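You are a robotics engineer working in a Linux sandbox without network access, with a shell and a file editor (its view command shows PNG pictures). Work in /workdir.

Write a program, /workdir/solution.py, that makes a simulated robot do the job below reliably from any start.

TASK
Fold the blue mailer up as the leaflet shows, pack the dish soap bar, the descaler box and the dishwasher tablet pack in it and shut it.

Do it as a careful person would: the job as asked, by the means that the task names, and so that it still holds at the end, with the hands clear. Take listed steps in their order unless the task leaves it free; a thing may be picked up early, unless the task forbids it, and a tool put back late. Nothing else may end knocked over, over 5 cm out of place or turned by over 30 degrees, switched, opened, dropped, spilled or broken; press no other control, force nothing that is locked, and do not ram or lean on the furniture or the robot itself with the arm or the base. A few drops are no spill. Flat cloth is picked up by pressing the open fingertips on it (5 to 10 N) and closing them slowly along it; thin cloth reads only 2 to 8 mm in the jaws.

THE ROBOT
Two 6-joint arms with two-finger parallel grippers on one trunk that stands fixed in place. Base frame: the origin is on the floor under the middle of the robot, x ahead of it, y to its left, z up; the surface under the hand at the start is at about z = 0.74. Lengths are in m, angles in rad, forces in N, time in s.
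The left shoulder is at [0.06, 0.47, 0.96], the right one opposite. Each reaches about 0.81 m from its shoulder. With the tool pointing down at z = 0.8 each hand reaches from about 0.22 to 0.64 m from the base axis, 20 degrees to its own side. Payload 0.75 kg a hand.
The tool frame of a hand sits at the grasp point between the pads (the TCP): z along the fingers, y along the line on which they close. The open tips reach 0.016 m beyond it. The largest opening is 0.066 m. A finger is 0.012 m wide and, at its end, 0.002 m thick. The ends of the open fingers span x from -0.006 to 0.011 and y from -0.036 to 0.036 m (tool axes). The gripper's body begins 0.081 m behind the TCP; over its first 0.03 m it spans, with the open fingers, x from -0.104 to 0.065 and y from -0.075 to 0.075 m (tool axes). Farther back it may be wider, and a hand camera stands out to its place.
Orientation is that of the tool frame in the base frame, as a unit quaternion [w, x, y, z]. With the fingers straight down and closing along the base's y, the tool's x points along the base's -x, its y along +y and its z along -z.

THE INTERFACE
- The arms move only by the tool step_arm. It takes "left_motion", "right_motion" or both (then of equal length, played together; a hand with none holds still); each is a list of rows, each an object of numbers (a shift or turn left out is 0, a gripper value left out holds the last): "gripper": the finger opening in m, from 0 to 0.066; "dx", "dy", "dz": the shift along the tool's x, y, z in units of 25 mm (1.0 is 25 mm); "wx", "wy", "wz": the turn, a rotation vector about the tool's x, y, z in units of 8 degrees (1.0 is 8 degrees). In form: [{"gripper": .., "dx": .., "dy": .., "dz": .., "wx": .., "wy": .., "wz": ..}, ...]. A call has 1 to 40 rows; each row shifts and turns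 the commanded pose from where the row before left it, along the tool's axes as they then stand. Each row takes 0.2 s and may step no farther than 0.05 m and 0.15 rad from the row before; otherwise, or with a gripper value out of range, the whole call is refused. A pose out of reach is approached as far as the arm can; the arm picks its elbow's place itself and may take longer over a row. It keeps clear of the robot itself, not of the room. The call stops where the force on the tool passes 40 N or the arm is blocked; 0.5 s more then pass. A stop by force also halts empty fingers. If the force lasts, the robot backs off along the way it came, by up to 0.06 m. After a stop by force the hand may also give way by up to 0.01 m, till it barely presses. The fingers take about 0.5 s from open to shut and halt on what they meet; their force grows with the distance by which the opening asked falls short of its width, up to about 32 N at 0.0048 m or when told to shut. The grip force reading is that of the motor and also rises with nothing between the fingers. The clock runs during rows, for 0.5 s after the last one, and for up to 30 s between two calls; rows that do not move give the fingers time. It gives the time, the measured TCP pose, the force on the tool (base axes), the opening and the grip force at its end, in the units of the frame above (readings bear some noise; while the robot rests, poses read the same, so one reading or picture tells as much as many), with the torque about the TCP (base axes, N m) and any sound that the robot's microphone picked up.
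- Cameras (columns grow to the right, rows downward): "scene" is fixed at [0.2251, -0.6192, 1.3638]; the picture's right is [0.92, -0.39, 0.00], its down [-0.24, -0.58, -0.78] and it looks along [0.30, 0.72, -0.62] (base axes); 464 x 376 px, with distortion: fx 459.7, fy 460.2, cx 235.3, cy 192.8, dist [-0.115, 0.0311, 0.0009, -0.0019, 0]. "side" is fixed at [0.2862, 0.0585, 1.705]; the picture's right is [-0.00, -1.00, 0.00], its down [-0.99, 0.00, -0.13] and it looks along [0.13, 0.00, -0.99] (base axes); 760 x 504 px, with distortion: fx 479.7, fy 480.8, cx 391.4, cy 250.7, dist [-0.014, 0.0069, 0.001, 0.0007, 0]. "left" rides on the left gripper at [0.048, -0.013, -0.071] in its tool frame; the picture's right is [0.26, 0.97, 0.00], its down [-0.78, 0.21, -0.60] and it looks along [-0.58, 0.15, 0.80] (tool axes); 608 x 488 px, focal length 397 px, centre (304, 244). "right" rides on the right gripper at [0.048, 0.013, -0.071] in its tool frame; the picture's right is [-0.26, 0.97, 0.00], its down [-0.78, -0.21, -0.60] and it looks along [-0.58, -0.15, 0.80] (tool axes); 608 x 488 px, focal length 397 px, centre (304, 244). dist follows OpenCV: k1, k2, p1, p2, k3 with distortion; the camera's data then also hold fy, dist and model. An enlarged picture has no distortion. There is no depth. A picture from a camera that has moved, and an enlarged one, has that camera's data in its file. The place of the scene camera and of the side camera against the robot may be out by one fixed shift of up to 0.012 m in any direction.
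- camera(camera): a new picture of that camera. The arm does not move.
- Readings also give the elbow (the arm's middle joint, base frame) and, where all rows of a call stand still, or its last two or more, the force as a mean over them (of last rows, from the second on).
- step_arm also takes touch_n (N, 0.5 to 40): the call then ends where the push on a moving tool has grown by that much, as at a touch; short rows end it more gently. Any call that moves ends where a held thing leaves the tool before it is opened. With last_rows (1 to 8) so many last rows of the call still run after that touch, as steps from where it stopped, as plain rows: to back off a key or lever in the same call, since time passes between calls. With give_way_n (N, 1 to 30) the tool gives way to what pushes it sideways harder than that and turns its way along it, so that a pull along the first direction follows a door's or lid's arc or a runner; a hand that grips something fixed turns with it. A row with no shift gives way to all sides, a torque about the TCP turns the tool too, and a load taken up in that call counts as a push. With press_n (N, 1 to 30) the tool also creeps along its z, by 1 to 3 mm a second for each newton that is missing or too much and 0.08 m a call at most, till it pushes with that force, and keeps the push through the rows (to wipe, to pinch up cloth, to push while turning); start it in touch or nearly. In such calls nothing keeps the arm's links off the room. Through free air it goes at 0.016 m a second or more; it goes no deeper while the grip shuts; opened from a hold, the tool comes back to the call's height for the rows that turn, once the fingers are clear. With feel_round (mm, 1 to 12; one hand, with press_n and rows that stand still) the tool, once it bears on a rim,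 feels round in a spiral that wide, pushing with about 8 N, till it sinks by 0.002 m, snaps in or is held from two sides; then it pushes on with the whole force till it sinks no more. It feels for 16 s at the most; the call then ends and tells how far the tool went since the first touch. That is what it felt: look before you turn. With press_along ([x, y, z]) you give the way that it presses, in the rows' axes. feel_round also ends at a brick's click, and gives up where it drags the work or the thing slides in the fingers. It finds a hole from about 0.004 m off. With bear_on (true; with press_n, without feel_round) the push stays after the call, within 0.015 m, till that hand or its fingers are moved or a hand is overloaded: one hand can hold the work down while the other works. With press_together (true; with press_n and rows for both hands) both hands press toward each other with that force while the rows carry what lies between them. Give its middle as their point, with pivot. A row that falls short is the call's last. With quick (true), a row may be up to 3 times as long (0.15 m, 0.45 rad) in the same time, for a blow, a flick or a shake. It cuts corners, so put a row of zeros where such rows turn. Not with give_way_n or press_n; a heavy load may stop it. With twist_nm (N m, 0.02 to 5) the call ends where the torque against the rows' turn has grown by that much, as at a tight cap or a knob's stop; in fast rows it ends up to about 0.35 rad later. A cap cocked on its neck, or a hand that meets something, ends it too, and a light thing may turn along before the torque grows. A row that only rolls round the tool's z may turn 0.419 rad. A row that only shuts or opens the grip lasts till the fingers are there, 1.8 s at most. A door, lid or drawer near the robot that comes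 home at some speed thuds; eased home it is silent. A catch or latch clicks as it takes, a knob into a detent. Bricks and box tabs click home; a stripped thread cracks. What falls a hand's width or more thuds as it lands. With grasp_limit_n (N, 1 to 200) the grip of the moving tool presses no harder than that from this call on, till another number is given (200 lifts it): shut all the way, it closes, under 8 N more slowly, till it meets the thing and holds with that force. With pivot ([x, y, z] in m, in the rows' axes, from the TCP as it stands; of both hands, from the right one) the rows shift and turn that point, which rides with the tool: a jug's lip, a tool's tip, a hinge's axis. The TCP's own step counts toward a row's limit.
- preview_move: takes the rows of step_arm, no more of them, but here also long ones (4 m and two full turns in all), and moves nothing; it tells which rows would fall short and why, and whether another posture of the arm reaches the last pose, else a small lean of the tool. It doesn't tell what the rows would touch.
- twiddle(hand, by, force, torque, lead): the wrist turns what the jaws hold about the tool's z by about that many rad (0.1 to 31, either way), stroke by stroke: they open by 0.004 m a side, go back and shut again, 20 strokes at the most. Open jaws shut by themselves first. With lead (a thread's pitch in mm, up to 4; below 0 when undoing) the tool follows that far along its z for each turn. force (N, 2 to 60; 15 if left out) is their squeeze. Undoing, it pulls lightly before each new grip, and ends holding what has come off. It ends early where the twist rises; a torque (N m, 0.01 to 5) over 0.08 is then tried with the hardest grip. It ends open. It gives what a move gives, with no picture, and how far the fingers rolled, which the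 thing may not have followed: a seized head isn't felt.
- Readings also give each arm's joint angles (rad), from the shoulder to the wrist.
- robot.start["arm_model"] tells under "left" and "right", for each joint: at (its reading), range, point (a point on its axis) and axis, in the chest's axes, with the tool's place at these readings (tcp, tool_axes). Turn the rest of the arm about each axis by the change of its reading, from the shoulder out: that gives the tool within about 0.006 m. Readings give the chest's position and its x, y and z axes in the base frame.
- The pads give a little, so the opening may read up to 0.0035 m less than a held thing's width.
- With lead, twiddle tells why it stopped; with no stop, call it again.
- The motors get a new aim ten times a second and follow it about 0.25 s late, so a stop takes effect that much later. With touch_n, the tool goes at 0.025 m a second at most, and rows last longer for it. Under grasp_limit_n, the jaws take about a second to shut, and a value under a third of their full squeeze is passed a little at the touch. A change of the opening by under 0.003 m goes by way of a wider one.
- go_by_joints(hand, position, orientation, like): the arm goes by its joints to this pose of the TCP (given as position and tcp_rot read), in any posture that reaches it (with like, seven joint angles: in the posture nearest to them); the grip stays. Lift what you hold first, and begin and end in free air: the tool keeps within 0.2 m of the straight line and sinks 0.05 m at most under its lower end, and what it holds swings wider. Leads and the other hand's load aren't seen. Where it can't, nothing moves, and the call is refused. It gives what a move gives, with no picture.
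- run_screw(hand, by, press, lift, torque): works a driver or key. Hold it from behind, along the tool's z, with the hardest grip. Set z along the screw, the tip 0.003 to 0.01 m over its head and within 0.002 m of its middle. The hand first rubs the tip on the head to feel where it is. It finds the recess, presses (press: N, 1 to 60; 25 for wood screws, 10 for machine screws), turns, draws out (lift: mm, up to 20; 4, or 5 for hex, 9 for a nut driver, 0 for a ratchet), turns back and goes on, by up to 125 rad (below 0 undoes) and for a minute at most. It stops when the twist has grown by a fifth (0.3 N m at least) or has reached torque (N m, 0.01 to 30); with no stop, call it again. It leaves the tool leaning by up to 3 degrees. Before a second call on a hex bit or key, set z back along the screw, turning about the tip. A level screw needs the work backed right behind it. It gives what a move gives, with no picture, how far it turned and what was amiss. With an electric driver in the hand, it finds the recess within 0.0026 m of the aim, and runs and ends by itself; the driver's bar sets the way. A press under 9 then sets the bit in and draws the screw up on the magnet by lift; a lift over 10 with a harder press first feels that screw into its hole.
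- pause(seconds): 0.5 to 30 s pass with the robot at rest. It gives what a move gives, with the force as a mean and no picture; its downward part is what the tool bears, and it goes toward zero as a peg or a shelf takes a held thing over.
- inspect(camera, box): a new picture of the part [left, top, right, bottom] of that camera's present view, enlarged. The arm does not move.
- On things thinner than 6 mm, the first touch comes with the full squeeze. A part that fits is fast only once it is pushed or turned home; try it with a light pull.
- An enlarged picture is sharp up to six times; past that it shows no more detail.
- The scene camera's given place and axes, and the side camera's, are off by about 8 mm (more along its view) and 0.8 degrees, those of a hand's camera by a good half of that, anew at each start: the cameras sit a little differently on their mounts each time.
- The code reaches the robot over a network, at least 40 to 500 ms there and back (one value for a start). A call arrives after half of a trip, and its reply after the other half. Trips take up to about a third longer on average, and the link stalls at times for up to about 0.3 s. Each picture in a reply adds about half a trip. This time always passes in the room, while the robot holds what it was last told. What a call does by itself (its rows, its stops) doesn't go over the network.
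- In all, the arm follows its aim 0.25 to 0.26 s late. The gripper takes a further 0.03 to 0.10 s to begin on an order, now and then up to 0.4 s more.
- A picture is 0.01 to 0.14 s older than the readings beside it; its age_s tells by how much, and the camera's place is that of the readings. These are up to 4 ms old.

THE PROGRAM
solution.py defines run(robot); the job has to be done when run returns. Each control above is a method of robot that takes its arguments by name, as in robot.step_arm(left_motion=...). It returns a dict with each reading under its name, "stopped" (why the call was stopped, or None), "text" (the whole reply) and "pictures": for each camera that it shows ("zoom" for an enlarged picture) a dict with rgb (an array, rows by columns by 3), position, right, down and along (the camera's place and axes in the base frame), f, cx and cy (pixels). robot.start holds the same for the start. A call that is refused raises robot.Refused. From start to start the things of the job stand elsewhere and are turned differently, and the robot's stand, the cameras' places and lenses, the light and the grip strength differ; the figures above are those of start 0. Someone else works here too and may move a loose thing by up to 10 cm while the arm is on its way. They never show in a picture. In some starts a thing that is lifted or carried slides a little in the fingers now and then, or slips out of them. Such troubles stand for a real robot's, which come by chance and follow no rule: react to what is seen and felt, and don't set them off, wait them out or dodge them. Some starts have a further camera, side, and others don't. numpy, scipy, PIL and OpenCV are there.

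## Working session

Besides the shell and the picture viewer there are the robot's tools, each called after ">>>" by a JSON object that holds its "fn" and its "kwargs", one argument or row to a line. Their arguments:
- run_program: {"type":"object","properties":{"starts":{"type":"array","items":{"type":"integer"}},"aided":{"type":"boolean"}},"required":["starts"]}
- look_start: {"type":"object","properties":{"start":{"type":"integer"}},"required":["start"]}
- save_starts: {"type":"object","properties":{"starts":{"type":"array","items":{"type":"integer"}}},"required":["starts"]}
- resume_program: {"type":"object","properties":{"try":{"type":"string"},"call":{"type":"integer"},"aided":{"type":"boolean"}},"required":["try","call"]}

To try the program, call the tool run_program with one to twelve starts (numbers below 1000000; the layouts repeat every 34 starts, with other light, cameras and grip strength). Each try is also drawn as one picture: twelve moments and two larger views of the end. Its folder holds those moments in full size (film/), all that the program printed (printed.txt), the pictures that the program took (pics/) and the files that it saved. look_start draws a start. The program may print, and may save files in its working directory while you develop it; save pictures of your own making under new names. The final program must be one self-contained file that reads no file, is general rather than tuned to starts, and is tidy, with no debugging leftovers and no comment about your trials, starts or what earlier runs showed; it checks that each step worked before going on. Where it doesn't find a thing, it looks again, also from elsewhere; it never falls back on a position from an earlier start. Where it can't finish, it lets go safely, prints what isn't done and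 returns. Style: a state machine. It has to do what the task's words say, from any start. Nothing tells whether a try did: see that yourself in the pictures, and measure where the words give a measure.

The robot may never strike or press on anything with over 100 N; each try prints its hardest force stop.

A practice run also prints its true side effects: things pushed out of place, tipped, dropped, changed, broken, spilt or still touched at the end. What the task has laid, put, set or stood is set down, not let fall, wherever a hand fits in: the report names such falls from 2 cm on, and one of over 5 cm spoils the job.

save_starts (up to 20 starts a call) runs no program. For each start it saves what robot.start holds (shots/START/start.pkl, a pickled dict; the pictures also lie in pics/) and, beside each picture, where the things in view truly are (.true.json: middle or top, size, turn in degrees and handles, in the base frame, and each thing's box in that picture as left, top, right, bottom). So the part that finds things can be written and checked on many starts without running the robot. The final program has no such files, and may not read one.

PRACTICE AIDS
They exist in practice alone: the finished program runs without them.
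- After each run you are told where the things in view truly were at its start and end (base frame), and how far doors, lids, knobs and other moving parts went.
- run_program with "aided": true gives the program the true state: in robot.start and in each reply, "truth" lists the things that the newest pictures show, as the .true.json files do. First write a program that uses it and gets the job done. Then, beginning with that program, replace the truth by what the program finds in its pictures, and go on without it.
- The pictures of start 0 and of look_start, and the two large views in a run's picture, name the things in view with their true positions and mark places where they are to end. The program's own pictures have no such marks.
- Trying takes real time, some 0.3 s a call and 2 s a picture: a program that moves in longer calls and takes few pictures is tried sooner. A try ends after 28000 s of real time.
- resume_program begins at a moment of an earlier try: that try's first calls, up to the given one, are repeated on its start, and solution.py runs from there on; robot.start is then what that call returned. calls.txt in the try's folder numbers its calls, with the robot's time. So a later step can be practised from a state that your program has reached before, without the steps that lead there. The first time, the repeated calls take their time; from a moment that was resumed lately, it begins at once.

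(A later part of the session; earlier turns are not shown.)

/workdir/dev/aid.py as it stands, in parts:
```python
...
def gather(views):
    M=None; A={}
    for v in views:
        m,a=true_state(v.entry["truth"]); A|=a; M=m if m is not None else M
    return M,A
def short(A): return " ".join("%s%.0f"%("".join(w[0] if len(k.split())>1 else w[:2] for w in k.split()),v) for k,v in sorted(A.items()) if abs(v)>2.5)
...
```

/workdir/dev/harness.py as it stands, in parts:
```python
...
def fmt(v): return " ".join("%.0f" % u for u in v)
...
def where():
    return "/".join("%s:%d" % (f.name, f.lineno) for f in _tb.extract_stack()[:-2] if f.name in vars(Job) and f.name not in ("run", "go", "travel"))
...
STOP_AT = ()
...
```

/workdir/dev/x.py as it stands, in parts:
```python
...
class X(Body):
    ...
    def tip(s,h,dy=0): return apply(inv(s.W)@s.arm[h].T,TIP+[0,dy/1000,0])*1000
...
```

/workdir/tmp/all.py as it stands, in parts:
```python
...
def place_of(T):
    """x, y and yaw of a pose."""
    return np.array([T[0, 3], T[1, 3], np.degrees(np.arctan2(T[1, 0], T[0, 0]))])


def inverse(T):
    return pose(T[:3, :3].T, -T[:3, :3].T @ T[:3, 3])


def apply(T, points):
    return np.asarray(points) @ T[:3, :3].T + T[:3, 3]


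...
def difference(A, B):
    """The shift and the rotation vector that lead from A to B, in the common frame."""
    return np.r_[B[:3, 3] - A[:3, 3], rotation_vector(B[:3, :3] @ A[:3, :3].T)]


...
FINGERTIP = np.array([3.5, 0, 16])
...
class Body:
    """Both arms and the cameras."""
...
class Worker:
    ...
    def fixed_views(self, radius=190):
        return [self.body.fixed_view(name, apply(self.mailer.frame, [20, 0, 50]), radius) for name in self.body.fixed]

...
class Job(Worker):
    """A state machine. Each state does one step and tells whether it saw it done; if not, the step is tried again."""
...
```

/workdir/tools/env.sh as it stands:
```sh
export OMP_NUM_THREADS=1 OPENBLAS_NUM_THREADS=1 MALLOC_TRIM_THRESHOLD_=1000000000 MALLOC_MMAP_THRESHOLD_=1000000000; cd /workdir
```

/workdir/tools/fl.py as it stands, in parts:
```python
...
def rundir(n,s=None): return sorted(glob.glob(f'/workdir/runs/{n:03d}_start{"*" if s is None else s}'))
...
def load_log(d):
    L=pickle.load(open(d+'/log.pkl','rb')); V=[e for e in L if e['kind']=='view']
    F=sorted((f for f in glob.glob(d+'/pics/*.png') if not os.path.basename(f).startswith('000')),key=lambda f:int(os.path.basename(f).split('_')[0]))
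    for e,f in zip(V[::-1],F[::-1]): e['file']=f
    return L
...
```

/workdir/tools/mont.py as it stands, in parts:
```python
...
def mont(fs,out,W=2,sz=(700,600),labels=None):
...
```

```bash
cd /workdir; cat tools/fl.py; cat tools/build.py; cat tools/mont.py; ls runs/065_start22; cat runs/065_start22/printed.txt
```

```text
import sys,pickle,glob,json,os,time
sys.path.insert(0,'/workdir/tools'); from mont import mont
exec(compile(''.join(open(f).read() for f in sorted(glob.glob('/workdir/dev/final/*.py'))),'/workdir/tmp/all.py','exec'))
open('/workdir/tmp/all.py','w').write(''.join(open(f).read() for f in sorted(glob.glob('/workdir/dev/final/*.py'))))
np.set_printoptions(precision=1,suppress=True,linewidth=200)
TP=pickle.load(open('/workdir/tmp/true_pose.pkl','rb'))
def true_M(s): y,c=TP[s%34]; return on_table(c[0],c[1],np.degrees(y))
def start(s): return pickle.load(open(f'/workdir/shots/{s}/start.pkl','rb'))
def truth(s):
    T={}
    for f in glob.glob(f'/workdir/shots/{s}/pics/*.true.json'):
        for t in json.load(open(f))['things']: T[t['name']]=t
    return T
SAVED=list(range(34))+list(range(1020,1040))
def rundir(n,s=None): return sorted(glob.glob(f'/workdir/runs/{n:03d}_start{"*" if s is None else s}'))
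def overlay(view,rgb,m,col=(0,255,255),reach=3):
    im=rgb[:,:,::-1].copy()
    P=m.poses()
    for T,o in zip(P,OUTLINES):
        p=np.vstack([np.linspace(a,b,12) for a,b in zip(o,np.roll(o,-1,0))]); sg=np.sign((view.eye-T[:3,3])@T[:3,2]); Q=apply(T,np.c_[p,np.full(len(p),sg*1.4)]); uv,d=view.project(Q)
        vis=(m.first_hit(view.eye,Q-view.eye)>1-4/d)&(d>15)
        for i in range(len(uv)-1):
            if vis[i] and vis[i+1]: cv2.line(im,tuple(np.int32(uv[i]*8)),tuple(np.int32(uv[i+1]*8)),col,1,cv2.LINE_AA,3)
    if reach:
        p,_,a,ms=match_edges(view,m,reach)
        for u in view.project(p+a*ms[:,None])[0]: cv2.circle(im,tuple(np.int32(u*8)),12,(0,0,255),-1,cv2.LINE_AA,3)
    return im
def load_log(d):
    L=pickle.load(open(d+'/log.pkl','rb')); V=[e for e in L if e['kind']=='view']
    F=sorted((f for f in glob.glob(d+'/pics/*.png') if not os.path.basename(f).startswith('000')),key=lambda f:int(os.path.basename(f).split('_')[0]))
    for e,f in zip(V[::-1],F[::-1]): e['file']=f
    return L
def load_start(d):
    st=pickle.load(open(d+'/start.pkl','rb'))
    for n,p in st['pictures'].items(): p['rgb']=cv2.imread(f'{d}/pics/000_{n}.png')[:,:,::-1]
    return st
def rgb_of(d,e): return cv2.imread(e['file'])[:,:,::-1]
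def view_of(d,e):
    v=View({**e['meta'],'rgb':rgb_of(d,e)},e['source'],e['joints']); v.pose=e.get('pose',v.pose); return v
"""build.py final | build.py dev/override.py [RUN START MARK_INDEX_OR_NAME]"""
import sys,glob,pickle
src=''.join(open(f).read() for f in sorted(glob.glob('/workdir/dev/final/*.py')))
if sys.argv[1]!='final':
    src+=open('/workdir/dev/harness.py').read(); R=None
    if len(sys.argv)>2:
        d=glob.glob(f'/workdir/runs/{int(sys.argv[2]):03d}_start{sys.argv[3]}')[0]; M=pickle.load(open(d+'/marks.pkl','rb')); k=sys.argv[4]
        R=[m for m in M if m[1]==int(k)][-1] if k.isdigit() else [m for m in M if m[0]==k][0]
        if len(sys.argv)>5: R=(sys.argv[5],)+R[1:]
        print('resume',d.split('/')[-1],'call',R[1],R[0],len(R[2]))
    src+=f'RESUME={R!r}\n'+''.join(open(f).read() for f in sys.argv[1].split(','))
compile(src,'s','exec'); open('/workdir/solution.py','w').write(src)
import cv2,glob,numpy as np,sys
def mont(fs,out,W=2,sz=(700,600),labels=None):
    t=[]
    for i,f in enumerate(fs):
        im=cv2.imread(f) if isinstance(f,str) else f
        s=min(sz[0]/im.shape[1],sz[1]/im.shape[0]); im=cv2.resize(im,None,fx=s,fy=s,interpolation=cv2.INTER_AREA if s<1 else cv2.INTER_CUBIC)
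        c=np.zeros((sz[1],sz[0],3),np.uint8); c[:im.shape[0],:im.shape[1]]=im[:sz[1],:sz[0]]
        lab=labels[i] if labels else (f.split('/')[-1][:-4] if isinstance(f,str) else '')
        cv2.putText(c,lab,(4,16),0,0.5,(0,0,0),3); cv2.putText(c,lab,(4,16),0,0.5,(0,255,255),1); t.append(c)
    while len(t)%W: t.append(t[0]*0)
    cv2.imwrite(out,np.vstack([np.hstack(t[i:i+W]) for i in range(0,len(t),W)]))
if __name__=='__main__':
    W=int(sys.argv[1]); w=int(sys.argv[2]); fs=sys.argv[3:]
    mont(fs,'/workdir/tmp/a.png',W,(w,int(w*0.81)))
calls.txt
film
film.png
log.pkl
marks.pkl
pics
printed.txt
solution.py
start.pkl
survey table #0   cal [4, 3, 1, 1] 303 26 -1 true 305 25 -1
lay blank straight #30 lay the blank straight: the left hand did not get hold of the descaler box
     FAILED 305 25 -1  
lay blank straight #49      ok 339 6 -2  
calibrate #103   cal [13, 14, 2, 2] 337 7 -2 true 339 6 -2
lift front wall #165      ok 340 7 -1  fr48 rfe13
lift back wall #201      ok 340 8 -1  ba31 fr48 rbe12 rfe13
stand back wall up #223      FAILED 288 3 -20  ba73 rbe6 rfe13
stand back wall up #256      ok 279 11 -25  rfe18
stand front wall up #286 stand the front wall up: the left arm cannot reach [341. 182.  21.]
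     FAILED 287 10 -22  rfe14
stand front wall up #299      FAILED 291 10 -21  ba79 fr48 rfe13
stand front wall up #337      FAILED 301 7 -18  ba78 fr48 rfe13
stand front wall up #363      FAILED 303 8 -18  ba78 fr48 rfe13
Not done: stand the front wall up, fold the right ears in, raise the right wall, lock the right wall, fold the left ears in, raise the left wall, lock the left wall, set the box down, pack the descaler box, pack the tablet pack, pack the soap bar, fold the left wing, fold the right wing, shut the lid
calls 400 time 591.3
```

```bash
cd /workdir; . tools/env.sh; cat > tools/lg.py <<'EOF'
import sys; sys.path.insert(0,'/workdir/tools')
from fl import *
d=rundir(int(sys.argv[1]),sys.argv[2])[0]; a,b=(int(sys.argv[3]),int(sys.argv[4])) if len(sys.argv)>3 else (0,9999)
L=load_log(d); fs=[]
for e in L:
    if e['kind']=='view' and a<=e['call']<=b: fs.append(e['file']); 
    if e['kind']=='track' and a<=e['calls'][-1]<=b:
        M,A,t=e['true']; print(e['calls'],e['where'],'exp',place_of(e['frame']).round(0),'true',None if M is None else place_of(M).round(0),t,{k:round(v) for k,v in A.items() if abs(v)>2})
if len(sys.argv)>5: mont(fs,'/workdir/tmp/a.png',int(sys.argv[5]),(int(sys.argv[6]),int(int(sys.argv[6])*.8)))
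EOF
python3 tools/lg.py 65 22 200 256 5 380; sed -n 223,256p runs/065_start22/calls.txt | cut -c1-200
```

```text
[196, 198, 199, 200, 201] step:1311/lift_wall:1485 exp [337.   7.  -2.] true [340.   7.  -1.] 0 {'front': 48, 'right front ear': 13}
[218, 220, 221, 222, 223] step:1311/lift_wall:1485 exp [338.   8.  -1.] true [340.   8.  -1.] 0 {'back': 31, 'front': 48, 'right back ear': 12, 'right front ear': 13}
[232, 234, 235, 236, 237] step:1311/stand_back_wall:1496/hold:1444 exp [338.   9.  -1.] true [340.   6.  -1.] 0 {'right front ear': 13, 'front': 46, 'back': 28}
[241, 242, 243] step:1311/stand_back_wall:1502 exp [338.   7.  -1.] true [334.   5.  -3.] 3 {'left top': 2, 'left outer': 3, 'left back ear': -3, 'lid': 7, 'right front ear': 13, 'right back ear': 10}
[251, 253, 254, 255, 256] step:1311/stand_back_wall:1508 exp [332.   6.  -3.] true [288.   3. -20.] 0 {'right back ear': 6, 'back': 73, 'right front ear': 13}
223 331.0 s inspect
224 332.8 s step_arm
225 334.3 s step_arm
226 336.0 s step_arm
227 336.9 s step_arm
228 337.7 s step_arm
229 339.0 s step_arm
230 340.5 s step_arm
231 343.2 s step_arm
232 343.2 s camera
233 345.9 s step_arm
234 346.0 s camera
235 346.1 s camera
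236 346.2 s inspect
237 346.2 s inspect
238 349.6 s step_arm
239 351.8 s step_arm
240 355.4 s step_arm
241 355.4 s camera
242 355.5 s inspect
243 355.6 s inspect
244 358.0 s step_arm
245 358.8 s step_arm
246 360.8 s step_arm
247 364.3 s pause
248 365.7 s step_arm
249 369.9 s step_arm
250 371.9 s step_arm
251 372.0 s camera
252 374.6 s step_arm
253 374.7 s camera
254 374.8 s camera
255 374.9 s inspect
256 375.0 s inspect
```

View /workdir/tmp/a.png

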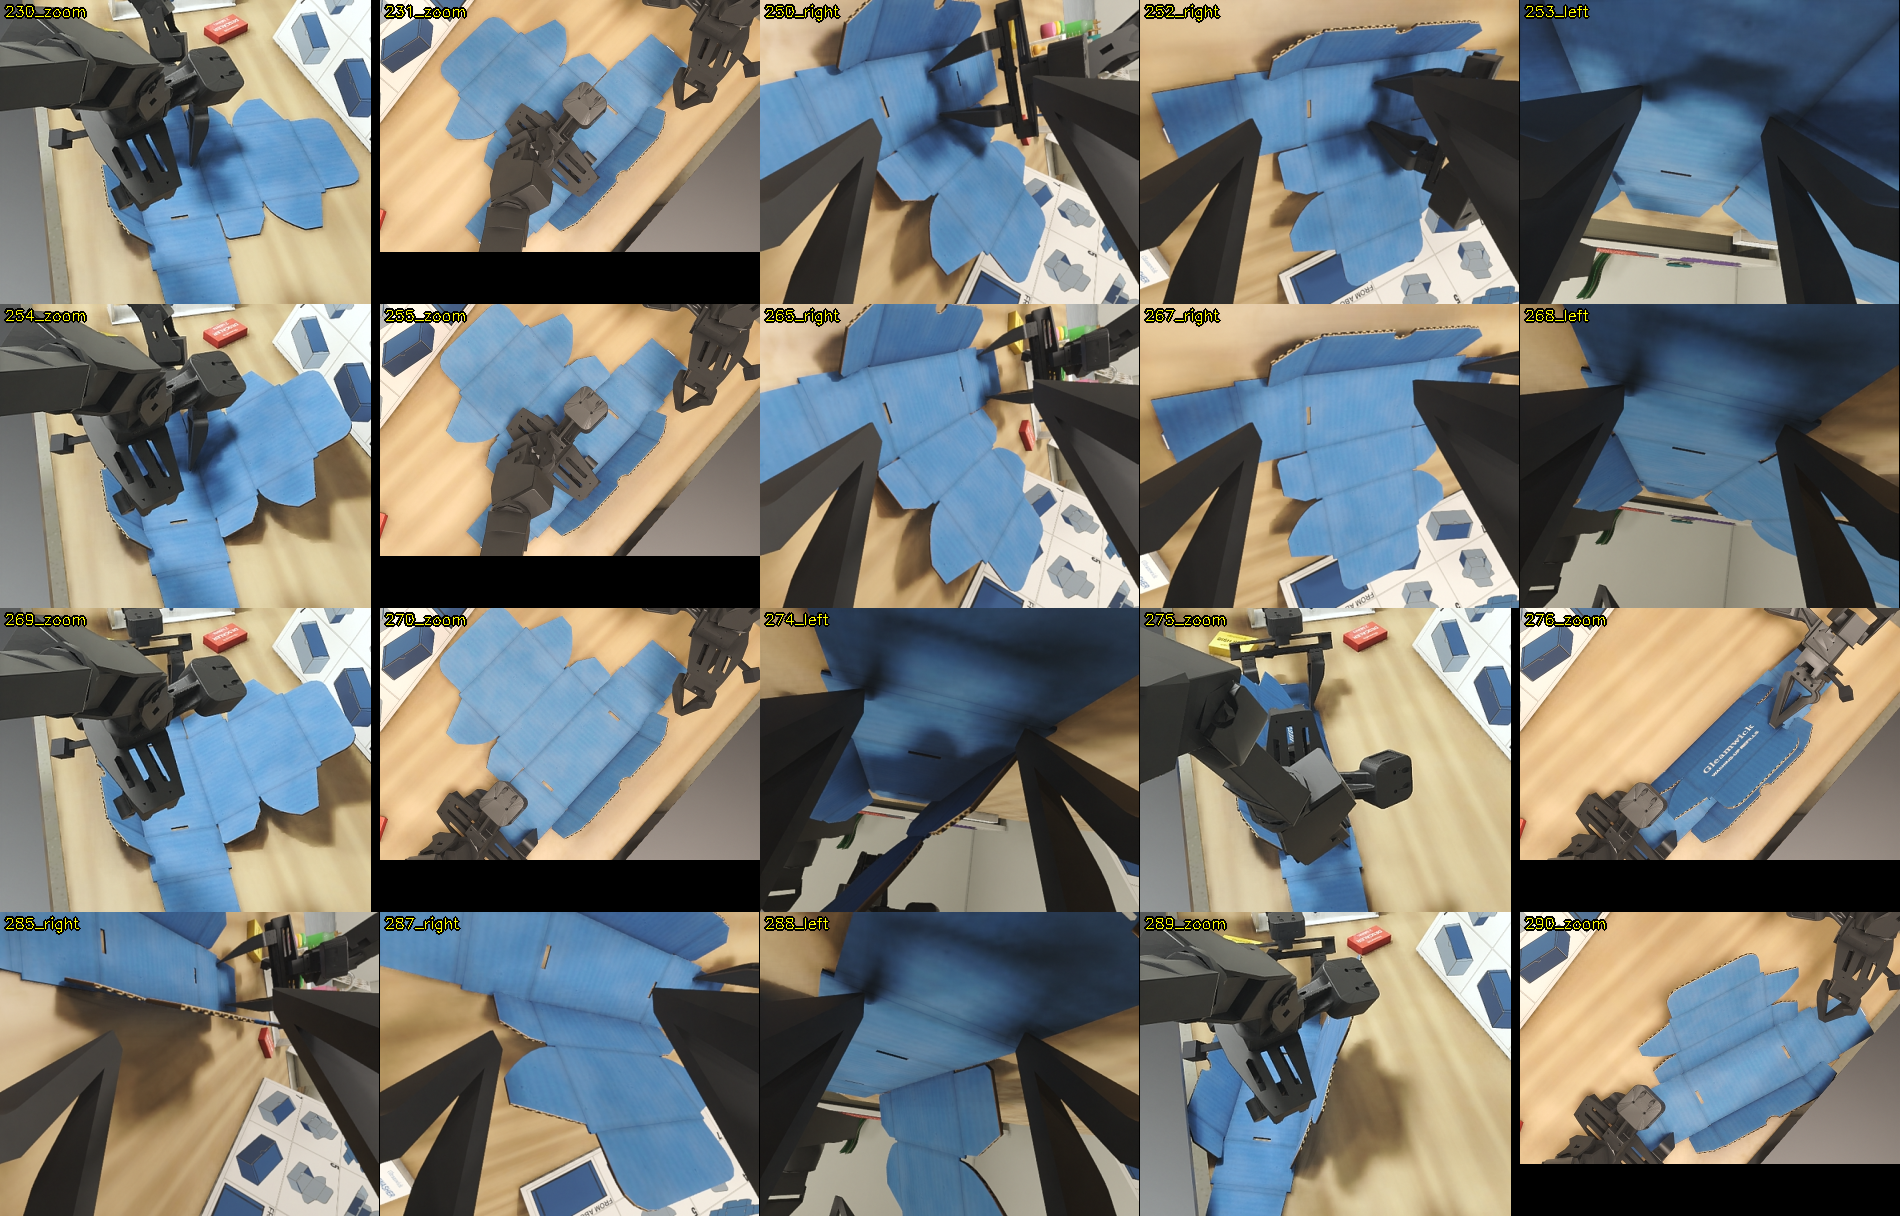

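```bash
cd /workdir; cat dev/e25.py | cut -c1-260 | head -120; grep -n "def " dev/x.py
```

```text
exec_=0
def front1(b):
    sw1(b,-1,side(-1,-72,135,60,33),66); hold3(b,1,hC(1,6,5,28),19,52); rehome(b); pry(b,-1,-72,79.9,41,name="right front ear"); wedge(b,-1,-1,50,79.9,121,80,3)
def back1(b):
    go1(b,-1,[side(-1,-90,160,40,33),side(-1,72,140,30,33)]); rehome(b); pry(b,-1,72,79.9,41,name="right back ear"); wedge(b,-1,1,50,79.9,121,62,3)
def behind(a,r=155,u=52,e=None):
    e=np.interp(a,[15,50,100,150],[35,18,18,28]) if e is None else e; d=np.interp(a,[20,90,150],[14,9,5])
    return side(-1,45.5+r*cd(a)+d*sd(a),u,1.4+r*sd(a)-d*cd(a),e,0)
def back2(b):
    hold3(b,1,hC(1,0,138,38),20); rehome(b)
    sw1(b,-1,behind(25,u=165),0); go1(b,-1,[behind(15,u=160),behind(15)])
    go1(b,-1,[behind(a) for a in (25,35,45,55,65,75,85,95,105,115,125,130)],step=0.03); look(b,"a130",g=0); rehome(b)
def press(b,s,at,name,end=157):
    n=lambda a,f:[0,0,-f]
    go1(b,-1,at(138),load=n(138,4)); go1(b,-1,[at(a) for a in np.linspace(141,end,6)],load=n(end,19)); b.take(b.robot.pause(seconds=1)); look(b,"press",g=0); print(angle(b,name))
    if not DRY and (angle(b,name) or 0)<end-3: go1(b,-1,at(end+2),load=n(end,23)); look(b,"press",g=0); print(angle(b,name))
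    b.take(b.robot.pause(seconds=2)); print(angle(b,name))
def back3(b):
    at=lambda a:behind(a,53,35,np.interp(a,[134,155],[42,66]))
    go1(b,-1,[behind(130+4*s,155-102*s,52-17*s,24+18*s) for s in np.linspace(0,1,9)[1:]]); look(b,"slid",g=0); press(b,1,at,"back wall")
    go1(b,-1,[at(145)],load=[0,0,0]); go1(b,-1,[at(a) for a in (135,120,110,100,90)]+[behind(80,56,40,42),behind(55,66,45,42),behind(55,66,160,42)],step=0.02); look(b,"off",g=0)
    b.ang={"back":90,"lid":3}; b.avoid=["lid","tuck","left wing","right wing"]
def front2(b):
    k=-1;h="right"; rehome(b)
    def at(a,up=0,r=54): d=2+4*sd(a); t=np.interp(a,[50,150],[2,24]); return tool([-(45.5+r*cd(a)+d*sd(a)),22,1.4+r*sd(a)-d*cd(a)+up],[sd(t),0,-cd(t)],[1,0,0])
    go1(b,-1,side(-1,-40,170,120,42,0)); sw1(b,k,at(25,90),0); go1(b,k,at(25))
    go1(b,k,[at(a) for a in np.arange(35,136,10)],load=[2,0,0]); look(b,"135",k,g=0); press(b,-1,at,"front wall",153)
    go1(b,k,at(143),load=[0,0,0]); go1(b,k,[at(a) for a in np.arange(135,65,-10)]+[at(65,70)],step=0.03); look(b,"off",k,g=0)
    unload(b,1); up(b,1,70)
def jaw(k,u,z,e,g,inner,x=0,lean=13):
    x=x-6; T=side(k,x,u,z,e,-g if inner else g,flip=-1); p=np.array([x,k*u,z])/1000; R=rotv(T[:3,1]*np.radians(lean)); return pose(R,p-R@p)@T
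def tipped(k,a):
    R=rotv([np.radians(k*a),0,0]); p=np.array([0,-k*(0.217 if k<0 else 0.0847),0]); return pose(R,p-R@p)
def hp(k,r=None,u=None): return front_pinch(k,87,r=r or (32 if k>0 else 45),u=u or (42 if k>0 else 33),t=42)
def carry_box(b,k):
    h=HAND[k]; W=pose(np.eye(3),[0.365,0.02,0.74]); D=inv(W)@b.W
    if np.linalg.norm(D[:2,3])<0.015 and abs(D[1,0])<0.06: return
    grip=inv(b.W)@b.arm[h].aim; lift=pose(np.eye(3),[0,0,0.004])
    b.move({h:lift@b.W@grip},load={h:[0,0,0]}); b.move({h:lift@W@grip},step=0.008); b.W=W; go1(b,k,grip,load=[0,0,-12]); rehome(b)
def pinch(b,k):
    h=HAND[k]; rehome(b); sw1(b,k,hp(k,105,95),50); go1(b,k,[hp(k,85,70),hp(k)]); b.settle(h,n=1); go1(b,k,[hp(k)]*2,g=0); go1(b,k,hp(k),load=[0,0,-12]); look(b,"pinched",g=0); rehome(b); carry_box(b,k)
def slant(k,tip,e,lean,flip,roll=0):
    d=cd(lean)*np.array([0,-k*cd(e),-sd(e)])+[sd(lean),0,0]; R=frame(d,[-flip,0,0])@rotv([0,0,np.radians(k*roll)]); return tool(tip,d,R[:,0])
def earpt(k,s,a,f,rw,rho=30,off=4):
    w=np.array([s*cd(a),0,sd(a)]); n=np.array([-s*sd(a),0,cd(a)]); y=np.array([0,k,0.])
    return np.array([s*45.55,k*79.9,1.4])+rw*w+rho*(cd(f)*y+sd(f)*n)-off*(-sd(f)*y+cd(f)*n)
def sweep(b,k,s,a,e,az,roll,f0=-45,end=142):
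    at=lambda f:aimed(k,earpt(k,s,a,f,np.interp(f,[0,90],[11,28]) if s>0 else 24,32),np.interp(f,[0,90],[38,e]),np.interp(f,[-30,70],az),1,roll)
    if s<0: up(b,k,40); sw1(b,k,off(-10,k*90,100)@at(f0),0)
    go1(b,k,[off(s*26,k*55,30)@at(f0),off(s*26,k*20)@at(f0),off(s*24)@at(f0),at(f0)]); look(b,"ear start",k,g=0)
    go1(b,k,[at(f) for f in np.linspace(f0+10,end,14)]); b.take(b.robot.pause(seconds=1)); look(b,"ear peak",k,g=0)
    go1(b,k,[at(f) for f in np.linspace(end-15,60,7)]+[off(0,k*60,30)@at(60)]); look(b,"ear off",k,g=0)
    if not DRY and (angle(b,HAND[k]+(" back ear" if s>0 else " front ear")) or 70)<50: raise RuntimeError("ear")
def ears(b,k): sweep(b,k,-1,87,35,(8,10),0); sweep(b,k,1,85,31,(-12,10),20)
def fork(b,k):
    h,o=HAND[k],HAND[-k]; A=12 if k<0 else 20; rehome(b); grip=inv(b.W)@b.arm[o].aim
    def under(a,tilt,out=0,dz=0): u,z=arc(a,np.interp(a,[15,55],[98,114])); p=apply(tipped(k,tilt),[0,k*(u+out)/1000,(z+dz)/1000])*1000; return jaw(k,k*p[1],p[2],33,66,0)
    up(b,k,50,30); sw1(b,k,under(0,A,75,25),66); go1(b,-k,[tipped(k,a)@grip for a in np.linspace(0,A,5)[1:]],load=[0,0,-1]); look(b,"tilted",g=0)
    go1(b,k,[under(0,A,58,-32),under(0,A,0,-32)]); look(b,"fork",k); S=np.linspace(0,1,9)[1:]
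    b.mv(step=0.1,load={o:[0,0,-12]},**{o:[tipped(k,A*(1-s))@grip for s in S],h:[under(-16+71*s,A*(1-s)) for s in S]}); look(b,"down",k)
def roll1(b,k):
    x=0
    go1(b,k,[jaw(k,*arc(a),33,66,0,x) for a in np.linspace(60,88,5)]); look(b,"88",k)
    go1(b,k,[jaw(k,*over(a),33,66,0,x) for a in np.linspace(10,70,5)]); look(b,"o70",k)
    go1(b,k,[jaw(k,*over(a),33,66,0,x) for a in np.linspace(55,10,4)]+[jaw(k,*arc(a),33,66,0,x) for a in (80,70,60)]+[jaw(k,190,110,33,66,0,x),jaw(k,200,130,33,66,0,x)],step=0.03); look(b,"off",k); rehome(b)
def roll2(b,k):
    flap2(b,k); flap3(b,k); go1(b,k,[jaw(k,75,20,90,10,1)]*2,g=45,load=[0,0,0]); go1(b,k,[jaw(k,78,100,90,10,1,-10),jaw(k,150,130,80,10,1,-25)]); look(b,"latched")
    go1(b,-k,[hp(-k)]*2,g=50,load=[0,0,0]); go1(b,-k,[hp(-k,85,70),hp(-k,120,130)]); look(b,"let go",g=0)
def pinchL(b):
    look(b,"begin"); b.ang={"back":88,"lid":3,"front":87}; b.avoid=["lid","tuck","left wing","right wing"]; go1(b,-1,pose(np.eye(3),[0,-0.15,0])@inv(b.W)@b.arm["right"].aim); pinch(b,1)
def earsR(b): ears(b,-1)
def forkR(b): fork(b,-1)
def roll1R(b):
    roll1(b,-1); at=lambda x,u:aimed(-1,[x,-u,160],25,0,-1,15,33)
    go1(b,-1,[at(0,140),at(105,135),at(105,52)],step=0.03); go1(b,-1,at(24,52),step=0.01); look(b,"nudge"); go1(b,-1,[at(75,52),at(75,140),jaw(-1,200,130,33,66,0)],step=0.03); look(b,"nudged")
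def roll2R(b): roll2(b,-1)
def pinchR(b):
    b.ang.update({"right outer":90,"right top":90,"right inner":90}); b.avoid+=["right top"]; pinch(b,-1)
def earsL(b): ears(b,1)
def forkL(b): fork(b,1)
def roll1L(b): roll1(b,1)
def roll2L(b): roll2(b,1); look(b,"end",cam="scene",half=150)
def begin(b): go1(b,1,inv(b.W)@b.arm['left'].aim,load=[0,0,-12]); carry_box(b,1)
STEPS=[front1,back1,back2,back3,front2,pinchL,begin,earsR,forkR,roll1R,roll2R,pinchR,earsL,forkL,roll1L,roll2L]

def onflap(o,t,i,r):
    a=o+t+i; return 83.3+63*cd(o)+6.85*cd(o+t)+r*cd(a)+2*sd(a),1.4+63*sd(o)+6.85*sd(o+t)+r*sd(a)-2*cd(a)
def flap2(b,k,x=0):
    sw1(b,k,jaw(k,175,105,68,66,1,x),66)
    go1(b,k,[jaw(k,*onflap(*c),e,66,1,x) for *c,e in ((36,25,5,46,68),(50,28,8,45,68),(65,32,11,44,68),(80,35,13,44,68),(93,36,13,44,68),(93,50,14,44,69),(92,64,14,44,71))]); look(b,"o78",k,g=-66)
    go1(b,k,[jaw(k,*onflap(*c),e,66,1,x) for *c,e in ((92,78,14,44,74),(91,92,14,46,78),(90,95,18,49,81),(90,95,25,53,84))]); look(b,"o120",k,g=-66)
def flap3(b,k,x=0):
    h=HAND[k]; P=[inner(a,54) for a in (120,126,132,138,144,150,156,162)]; G=np.linspace(66,30,8); E=np.linspace(84,90,8)
    go1(b,k,[jaw(k,*p,e,g,1,x) for p,g,e in zip(P[1:],G[1:],E[1:])],g=(66,30)); look(b,"g30",k,g=-30)
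    for attempt in range(2):
        go1(b,k,[jaw(k,75,12,90,10,1,x)]*2,g=0,load=[0,0,0],grasp_limit_n=200); look(b,"shut",k,g=-10); print(b.arm[h].opening); heard=b.r.get("heard")
        for z,f in ((10,8),(7,13)):
            if heard: break
            go1(b,k,[jaw(k,75,z,90,10,1,x)]*2,g=0,load=[0,0,-f],grasp_limit_n=10); heard=b.r.get("heard"); look(b,"push",k,g=-10)
        if heard or DRY: break
        go1(b,k,[jaw(k,73,12,90,16,1,x)]*2,g=16,load=[0,0,0])
    else: raise RuntimeError("no click")
    b.move({h:b.arm[h].T},load={h:[0,0,-5]},grip={h:0.0},grasp_limit_n=200)
4:    def __init__(s,robot):
8:    def tip(s,h,dy=0): return apply(inv(s.W)@s.arm[h].T,TIP+[0,dy/1000,0])*1000
9:    def snap(s,label,P=(0,0,30),half=130,cam="side",dy=0):
11:    def say(s,label,truth=None,dy=0):
19:    def mv(s,step=0.02,grip={},load={},opts={},**p): s.move({h:[s.W@T for T in (v if isinstance(v,list) else [v])] for h,v in p.items()},step,grip=grip,load=load,**opts)
20:    def sw(s,grip={},**p): s.swing({h:s.W@T for h,T in p.items()},grip=grip)
21:def grab(b,T,f=8,g=None):
26:def release(b,*hands,up=50):
29:def rehome(b):
33:def lean(k,t): return [0,-k*sd(t),-cd(t)]
34:def run(robot):
39:    def __init__(s,robot,n): s._r=robot; s.n=n; s.start=robot.start; s.Refused=robot.Refused
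40:    def __getattr__(s,k):
42:        def g(*a,**kw): s.n+=1; return f(*a,**kw)
44:def freeze(b):
47:def run(robot):
62:def side(k,x,u,z,e,g=66,az=0,roll=0,flip=1):
66:def span(k,x,u,z,t): return tool([x,k*u,z+5*sd(t)],lean(k,t),[0,k,0])
67:def go1(b,k,path,load=None,g=None,step=0.02,**kw):
69:def sw1(b,k,T,g=None): h=HAND[k]; b.sw(grip={} if g is None else {h:g/1000},**{h:T}); b.learn(h)
70:def hold2(b,k,x,u,t,f): grab(b,{HAND[k]:lambda z:span(k,x,u,z,t)},f,0.066)
71:def look(b,label,k=-1,P=(0,0,40),half=170,g=66,cam="side"):
73:def truth_of(b,name,P):
76:def carry(b,k,name,P,to,yaw):
78:    def at(p,a,z): return pose(frame([0,0,-1],[cd(a),sd(a),0]),[p[0],p[1],0.74+z/1000])
82:def pry(b,k,x,hinge,r,peak=38,e=33,N=7,name=""):
93:def holdB(x,t): return lambda z:tool([x,0,z+5*sd(t)],[sd(t),0,-cd(t)],[1,0,0])
94:def ready(b):
96:def drag(b):
99:def park(b):
101:def wedge(b,k,s,r,hinge,end,peak,f,e=33,N=5):
108:def hold3(b,k,T,f,g=66):
116:def hB(k,x,u,t): return lambda z:tool([x,k*u,z+5*sd(t)],[sd(t),0,-cd(t)],[1,0,0])
117:def hC(k,x,u,t): return lambda z:span(k,x,u,z,t)
118:def stroke(b,k,s,R,a0,a1,f,e0,g=0,wait=4):
119:    def at(a,u=None):
126:def push_front(b,k,a0,a1,t=8,wait=4):
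128:    def at(a,up=0): d=2+4*sd(a); return tool([-(45.5+r*cd(a)+d*sd(a)),0,1.4+r*sd(a)-d*cd(a)+up],[sd(t),0,-cd(t)],[-1,0,0])
133:def angle(b,name,P=(0,0,30)):
138:def roll_back(b,k,a0,a1,r=172,wait=4):
140:    def at(a,u=52,be=0):
146:def shift(b,k,T,x,y,yaw,f):
150:def err(b,h): a=b.arm[h]; return (b.W[:3,:3].T@(apply(a.T,TIP)-apply(a.aim,TIP)))*1000
152:def up(b,k,z,dy=0): h=HAND[k]; b.move({h:pose(np.eye(3),[0,k*dy/1000,z/1000])@b.arm[h].aim})
153:def unload(b,k): h=HAND[k]; b.move({h:b.arm[h].aim},load={h:[0,0,0]})
154:def front_pinch(k,a,u=35,t=42,r=25,dz=0):
156:def ear_sweep(b,k,s,a,end=150,e=45,rw=22,rho=32,wait=3):
158:    def at(f,dz=0):
164:def jaw(k,u,z,e,g,inner,x=0):
169:def flap1(b,k,x=0):
174:def inner(a,r):
177:def flap2(b,k,x=0):
181:def flap3(b,k,x=0):
192:def turned(T,w,dy=0): R=rotv(np.radians(w)); p=apply(T,TIP+[0,dy/1000,0]); return pose(R,p-R@p)@T
193:def hD(k,x,u,tx,ty): return lambda z:tool([x,k*u,z+5*sd(ty)],[sd(tx),-k*sd(ty),-cd(tx)*cd(ty)],[0,k,0])
194:def heave_pose(k,s,a,u,r=50,e=33,roll=0): return turned(side(k,s*(45.5+r*cd(a)+4*sd(a)),u,0.5+r*sd(a),e),[0,-s*roll*a,0],k*33)
195:def ear_pose(k,s,a,f,e,rw,rho=32,az=0,flip=-1,off=4):
199:def jawflip(k,u,z,e,g,inner,x=0,flip=-1): return side(k,x,u,z,e,-g if inner else g,flip=flip)
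200:def aimed(k,tip,e,az,flip,roll=0,dy=0):
202:def off(x=0,y=0,z=0): return pose(np.eye(3),np.array([x,y,z])/1000)
```

```bash
cd /workdir; . tools/env.sh; cat > dev/probe.py <<'EOF'
# after each move in some states: truth, the hands' errors and forces
PROBE=(); PROBE_IN=()
_play=Body.play
def _probed(b,paths,*a,**k):
    r=_play(b,paths,*a,**k); j=JOB[0]; w=where()
    if j.state in PROBE and "look" not in [f.name for f in _tb.extract_stack()] and (not PROBE_IN or any(n in w for n in PROBE_IN)):
        last=b.robot.last; M,A=gather(j.fixed_views()); t=A.pop("tilt",0); F=j.mailer.frame; out=[]
        for sd in paths:
            arm=b.arms[sd]; tip=lambda T:apply(inverse(F)@T,FINGERTIP); e=difference(arm.aim,arm.pose)
            out.append("%s tip %s err %s rot %s F %s"%(arm.name[0],fmt(tip(arm.pose)),fmt(tip(arm.pose)-tip(arm.aim))," ".join("%.1f"%v for v in np.degrees(e[3:])),fmt(last[arm.name+"_force"])))
        print("\n  ",b.robot.n,w.split("/")[-1],"|"," ".join(out),"|",None if M is None else fmt(place_of(inverse(F)@j.B@M)),"t%d"%t,short({k:v for k,v in A.items() if k in SHOW}),end="")
    return r
Body.play=_probed
SHOW=("back","front","lid")
EOF
cat > dev/t.py <<'EOF'
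PROBE=("stand the back wall up",); STOP_AT=("stand the front wall up",); Job.TRIES=1
EOF
python3 tools/build.py dev/aid.py,dev/probe.py,dev/t.py 65 22 223; sed -n 106,116p dev/x.py
```

```text
resume 065_start22 call 223 stand the back wall up 189109
    go1(b,k,[at(a,hinge-6) for a in np.arange(10,peak+1,10)],load=[-s*f*sd(peak),0,f*cd(peak)]); b.take(b.robot.pause(seconds=3)); look(b,"heaved",k)
    go1(b,k,[at(a,hinge-6) for a in np.arange(peak-10,peak/2-15,-10)],load=[0,0,0]); go1(b,k,at(peak/2-14,end+25)); look(b,"off",k)
def hold3(b,k,T,f,g=66):
    h=HAND[k]; a=b.arm[h]
    if a.load[2]<-1: b.move({h:a.aim},load={h:[0,0,0]}); b.move({h:pose(np.eye(3),[0,0,0.012])@a.aim})
    up=pose(np.eye(3),[0,0,max(0,0.74+0.04-a.aim[2,3])])@a.aim; near=np.linalg.norm(a.aim[:3,3]-(b.W@T(0))[:3,3])<0.06
    if near: b.move({h:[up,b.W@T(25)]},grip={h:g/1000})
    else:
        b.move({h:pose(np.eye(3),[0,0,max(0,0.74+0.11-a.aim[2,3])])@a.aim}); sw1(b,k,T(95),g)
    go1(b,k,T(9)); b.settle(h,n=1); go1(b,k,T(2.8),step=0.003); go1(b,k,T(2.8),load=[0,0,-f])
def hB(k,x,u,t): return lambda z:tool([x,k*u,z+5*sd(t)],[sd(t),0,-cd(t)],[1,0,0])
```

>>> {"fn": "resume_program", "kwargs": {
  "try": "065_start22",
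  "call": 223,
  "aided": true
}}

```text
start 22: the program ran to its end; ended at 403 s after 102 calls; force stops 1, the hardest at 40 N; side effects: none; picture: runs/066_start22/film.png
truly, at the start (base frame, m): blue mailer middle [0.305, 0.025, 0.741], turned -91.0 degrees; dish soap bar middle [0.287, 0.337, 0.749], turned -31.0 degrees; blue mailer inside top [0.309, 0.025, 0.743], turned -91.0 degrees; descaler box middle [0.521, 0.192, 0.748], turned -110.0 degrees; dishwasher tablet pack middle [0.476, -0.189, 0.748], turned -54.0 degrees; vent tube middle [0.442, 0.425, 0.8], turned -90.0 degrees; vent tube middle [0.372, 0.425, 0.8], turned -90.0 degrees; vent tube middle [0.512, 0.425, 0.8], turned -90.0 degrees; blue mailer right wall top middle [0.303, -0.125, 0.741], turned to -0.0 degrees (shut 90.0, open 0.0); blue mailer right outer wall middle [0.304, -0.09, 0.741], turned to -0.0 degrees (shut 90.0, open 0.0); blue mailer right back ear middle [0.379, -0.075, 0.741], turned to 0.0 degrees (shut 90.0, open 0.0); blue mailer right inner wall middle [0.303, -0.159, 0.741], turned to -0.0 degrees (shut 90.0, open 0.0); blue mailer right front ear middle [0.229, -0.074, 0.741], turned to -0.0 degrees (shut 90.0, open 0.0); blue mailer right lid wing middle [0.456, -0.071, 0.741], turned to 0.0 degrees (shut 90.0, open 0.0); blue mailer back wall middle [0.382, 0.024, 0.741], turned to -0.0 degrees (shut 90.0, open 0.0); blue mailer front wall middle [0.228, 0.026, 0.741], turned to 0.0 degrees (shut 90.0, open 0.0)
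truly, at the end (base frame, m): blue mailer middle [0.352, -0.033, 0.742], turned -91.0 degrees; dish soap bar middle [0.287, 0.337, 0.749], turned -31.0 degrees; blue mailer inside top [0.356, -0.033, 0.743], turned -91.0 degrees; descaler box middle [0.513, 0.316, 0.748], turned -155.0 degrees; dishwasher tablet pack middle [0.482, -0.287, 0.748], turned 0.0 degrees; blue mailer left outer wall middle [0.354, 0.082, 0.742], turned to 0.0 degrees (shut 90.0, open 0.0); blue mailer left back ear middle [0.429, 0.066, 0.742], turned to 0.3 degrees (shut 90.0, open 0.0); blue mailer left front ear middle [0.278, 0.068, 0.742], turned to 0.3 degrees (shut 90.0, open 0.0); blue mailer left wall top middle [0.354, 0.117, 0.742], turned to 0.4 degrees (shut 90.0, open 0.0); blue mailer back wall middle [0.429, -0.034, 0.742], turned to -0.0 degrees (shut 90.0, open 0.0); blue mailer front wall middle [0.275, -0.031, 0.742], turned to 0.7 degrees (shut 90.0, open 0.0); blue mailer left inner wall middle [0.355, 0.151, 0.742], turned to -0.0 degrees (shut 90.0, open 0.0); blue mailer right wall top middle [0.349, -0.182, 0.742], turned to 0.0 degrees (shut 90.0, open 0.0); blue mailer right inner wall middle [0.349, -0.216, 0.742], turned to 0.0 degrees (shut 90.0, open 0.0); blue mailer right front ear middle [0.275, -0.13, 0.746], turned to 12.8 degrees (shut 90.0, open 0.0); blue mailer right outer wall middle [0.35, -0.148, 0.742], turned to 0.0 degrees (shut 90.0, open 0.0)
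truly, parts that move: blue mailer right wall top turns from 90 (shut) to 0 (open) degrees: -0 at the start, -0.1 to -0 on the way, 0 at the end; blue mailer right outer wall turns from 90 (shut) to 0 (open) degrees: -0 at the start, -0 to 0.3 on the way, 0 at the end; blue mailer right back ear turns from 90 (shut) to 0 (open) degrees: 0 at the start, 0 to 0.5 on the way, 0.5 at the end; blue mailer right inner wall turns from 90 (shut) to 0 (open) degrees: -0 at the start, -0 to -0 on the way, 0 at the end; blue mailer right front ear turns from 90 (shut) to 0 (open) degrees: -0 at the start, -0 to 19.2 on the way, 12.8 at the end; blue mailer right lid wing turns from 90 (shut) to 0 (open) degrees: 0 at the start, 0 to 0.3 on the way, 0.3 at the end; blue mailer back wall turns from 90 (shut) to 0 (open) degrees: -0 at the start, -0.1 to 0.1 on the way, -0 at the end; blue mailer front wall turns from 90 (shut) to 0 (open) degrees: 0 at the start, 0 to 1.3 on the way, 0.7 at the end
26 hold:1437 | l tip 14 -9 27 err 9 -12 22 rot -2.6 -0.5 1.6 F -0 -0 -2 | 3 3 -4 t0 
   229 hold:1437 | l tip 14 6 108 err 9 -14 37 rot -4.5 -1.8 1.5 F 3 -3 -1 | 3 3 -4 t0 
   232 hold:1443 | l tip 8 124 69 err 8 -14 28 rot -3.7 -1.8 1.6 F 2 -2 -2 | 3 3 -4 t0 
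   235 hold:1443 | l tip 9 123 40 err 9 -15 27 rot -3.8 -1.6 1.7 F -1 2 2 | 3 3 -4 t0 
   238 hold:1443 | l tip 5 127 28 err 5 -11 15 rot -2.4 -0.8 0.9 F 0 -1 1 | 3 3 -4 t0 
   241 hold:1443 | l tip 4 129 19 err 4 -9 13 rot -2.0 -0.6 0.6 F -2 1 1 | 3 3 -4 t0 
   244 hold:1443 | l tip 0 136 7 err 0 -2 1 rot 0.2 -1.5 -1.6 F 2 -2 9 | 2 3 -4 t0 
   254 slide:1419 | r tip 68 -376 261 err 14 -40 7 rot -1.4 -0.2 -2.9 F -0 0 -2 | -0 0 -0 t0 
   257 slide:1422 | l tip 12 -5 16 err 9 -4 11 rot -0.6 -1.6 -0.2 F -2 3 1 | 16 -46 4 t0 
   260 slide:1423 | l tip 19 -7 16 err 11 -4 11 rot -0.7 -1.6 -0.2 F -1 2 1 | 16 -46 4 t0 
   263 slide:1425 | l tip 10 0 6 err 7 1 1 rot 1.0 -1.5 -0.8 F 2 -2 6 | 8 -44 -1 t0 
   273 stand_back_wall:1498 | r tip 209 -217 55 err 16 -52 3 rot -1.3 -0.1 -2.7 F -4 -0 2 | -0 0 0 t0 
   276 stand_back_wall:1499 | r tip 220 -102 25 err 20 -50 -0 rot -1.3 0.0 -2.7 F -6 -2 2 | -0 0 0 t0 
   279 stand_back_wall:1501 | r tip -25 -86 125 err 24 -34 1 rot -0.6 -0.4 -2.5 F 2 0 -2 | -0 0 0 t0 
   286 stand_back_wall:1503 | r tip 36 -77 43 err 23 -42 -1 rot -0.8 -0.0 -2.7 F -2 -2 1 | -0 0 0 t0 
   289 overbend:1490 | r tip 31 -79 35 err 21 -44 -7 rot -1.9 0.1 -1.8 F 0 0 -2 | -0 0 0 t0 
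   292 overbend:1491 | r tip 13 -94 3 err 14 -59 -24 rot -5.2 1.1 -0.5 F -1 -4 7 | -0 0 0 t0 
   296 overbend:1493 | r tip 31 -75 36 err 26 -40 1 rot -1.2 -0.2 -2.4 F 2 2 -2 | -0 0 0 t0 
   299 stand_back_wall:1506 | r tip 111 -205 52 err 18 -45 3 rot -0.9 -0.2 -2.7 F 3 -1 -2 | -0 0 0 t0      FAILED 354 -35 -1  

   309 recover:1320 | l tip -1 40 13 err 9 -6 8 rot -0.9 -1.1 0.6 F 0 0 -2 | -2 2 0 t0 
   312 recover:1320 | l tip 2 55 92 err 12 -7 21 rot -2.4 -1.9 0.9 F 3 -2 -2 | -2 2 0 t0 
   315 recover:1320 | r tip -74 -114 155 err 21 -33 1 rot -1.3 -0.3 -2.7 F -2 -3 -0 | -2 2 0 t0 
   318 recover:1320 | r tip -74 -127 222 err 20 -32 1 rot -1.2 -0.3 -2.6 F -1 1 -2 | -2 2 0 t0 Not done: stand the back wall up, stand the front wall up, fold the right ears in, raise the right wall, lock the right wall, fold the left ears in, raise the left wall, lock the left wall, set the box down, pack the descaler box, pack the tablet pack, pack the soap bar, fold the left wing, fold the right wing, shut the lid
calls 325 time 402.4
```

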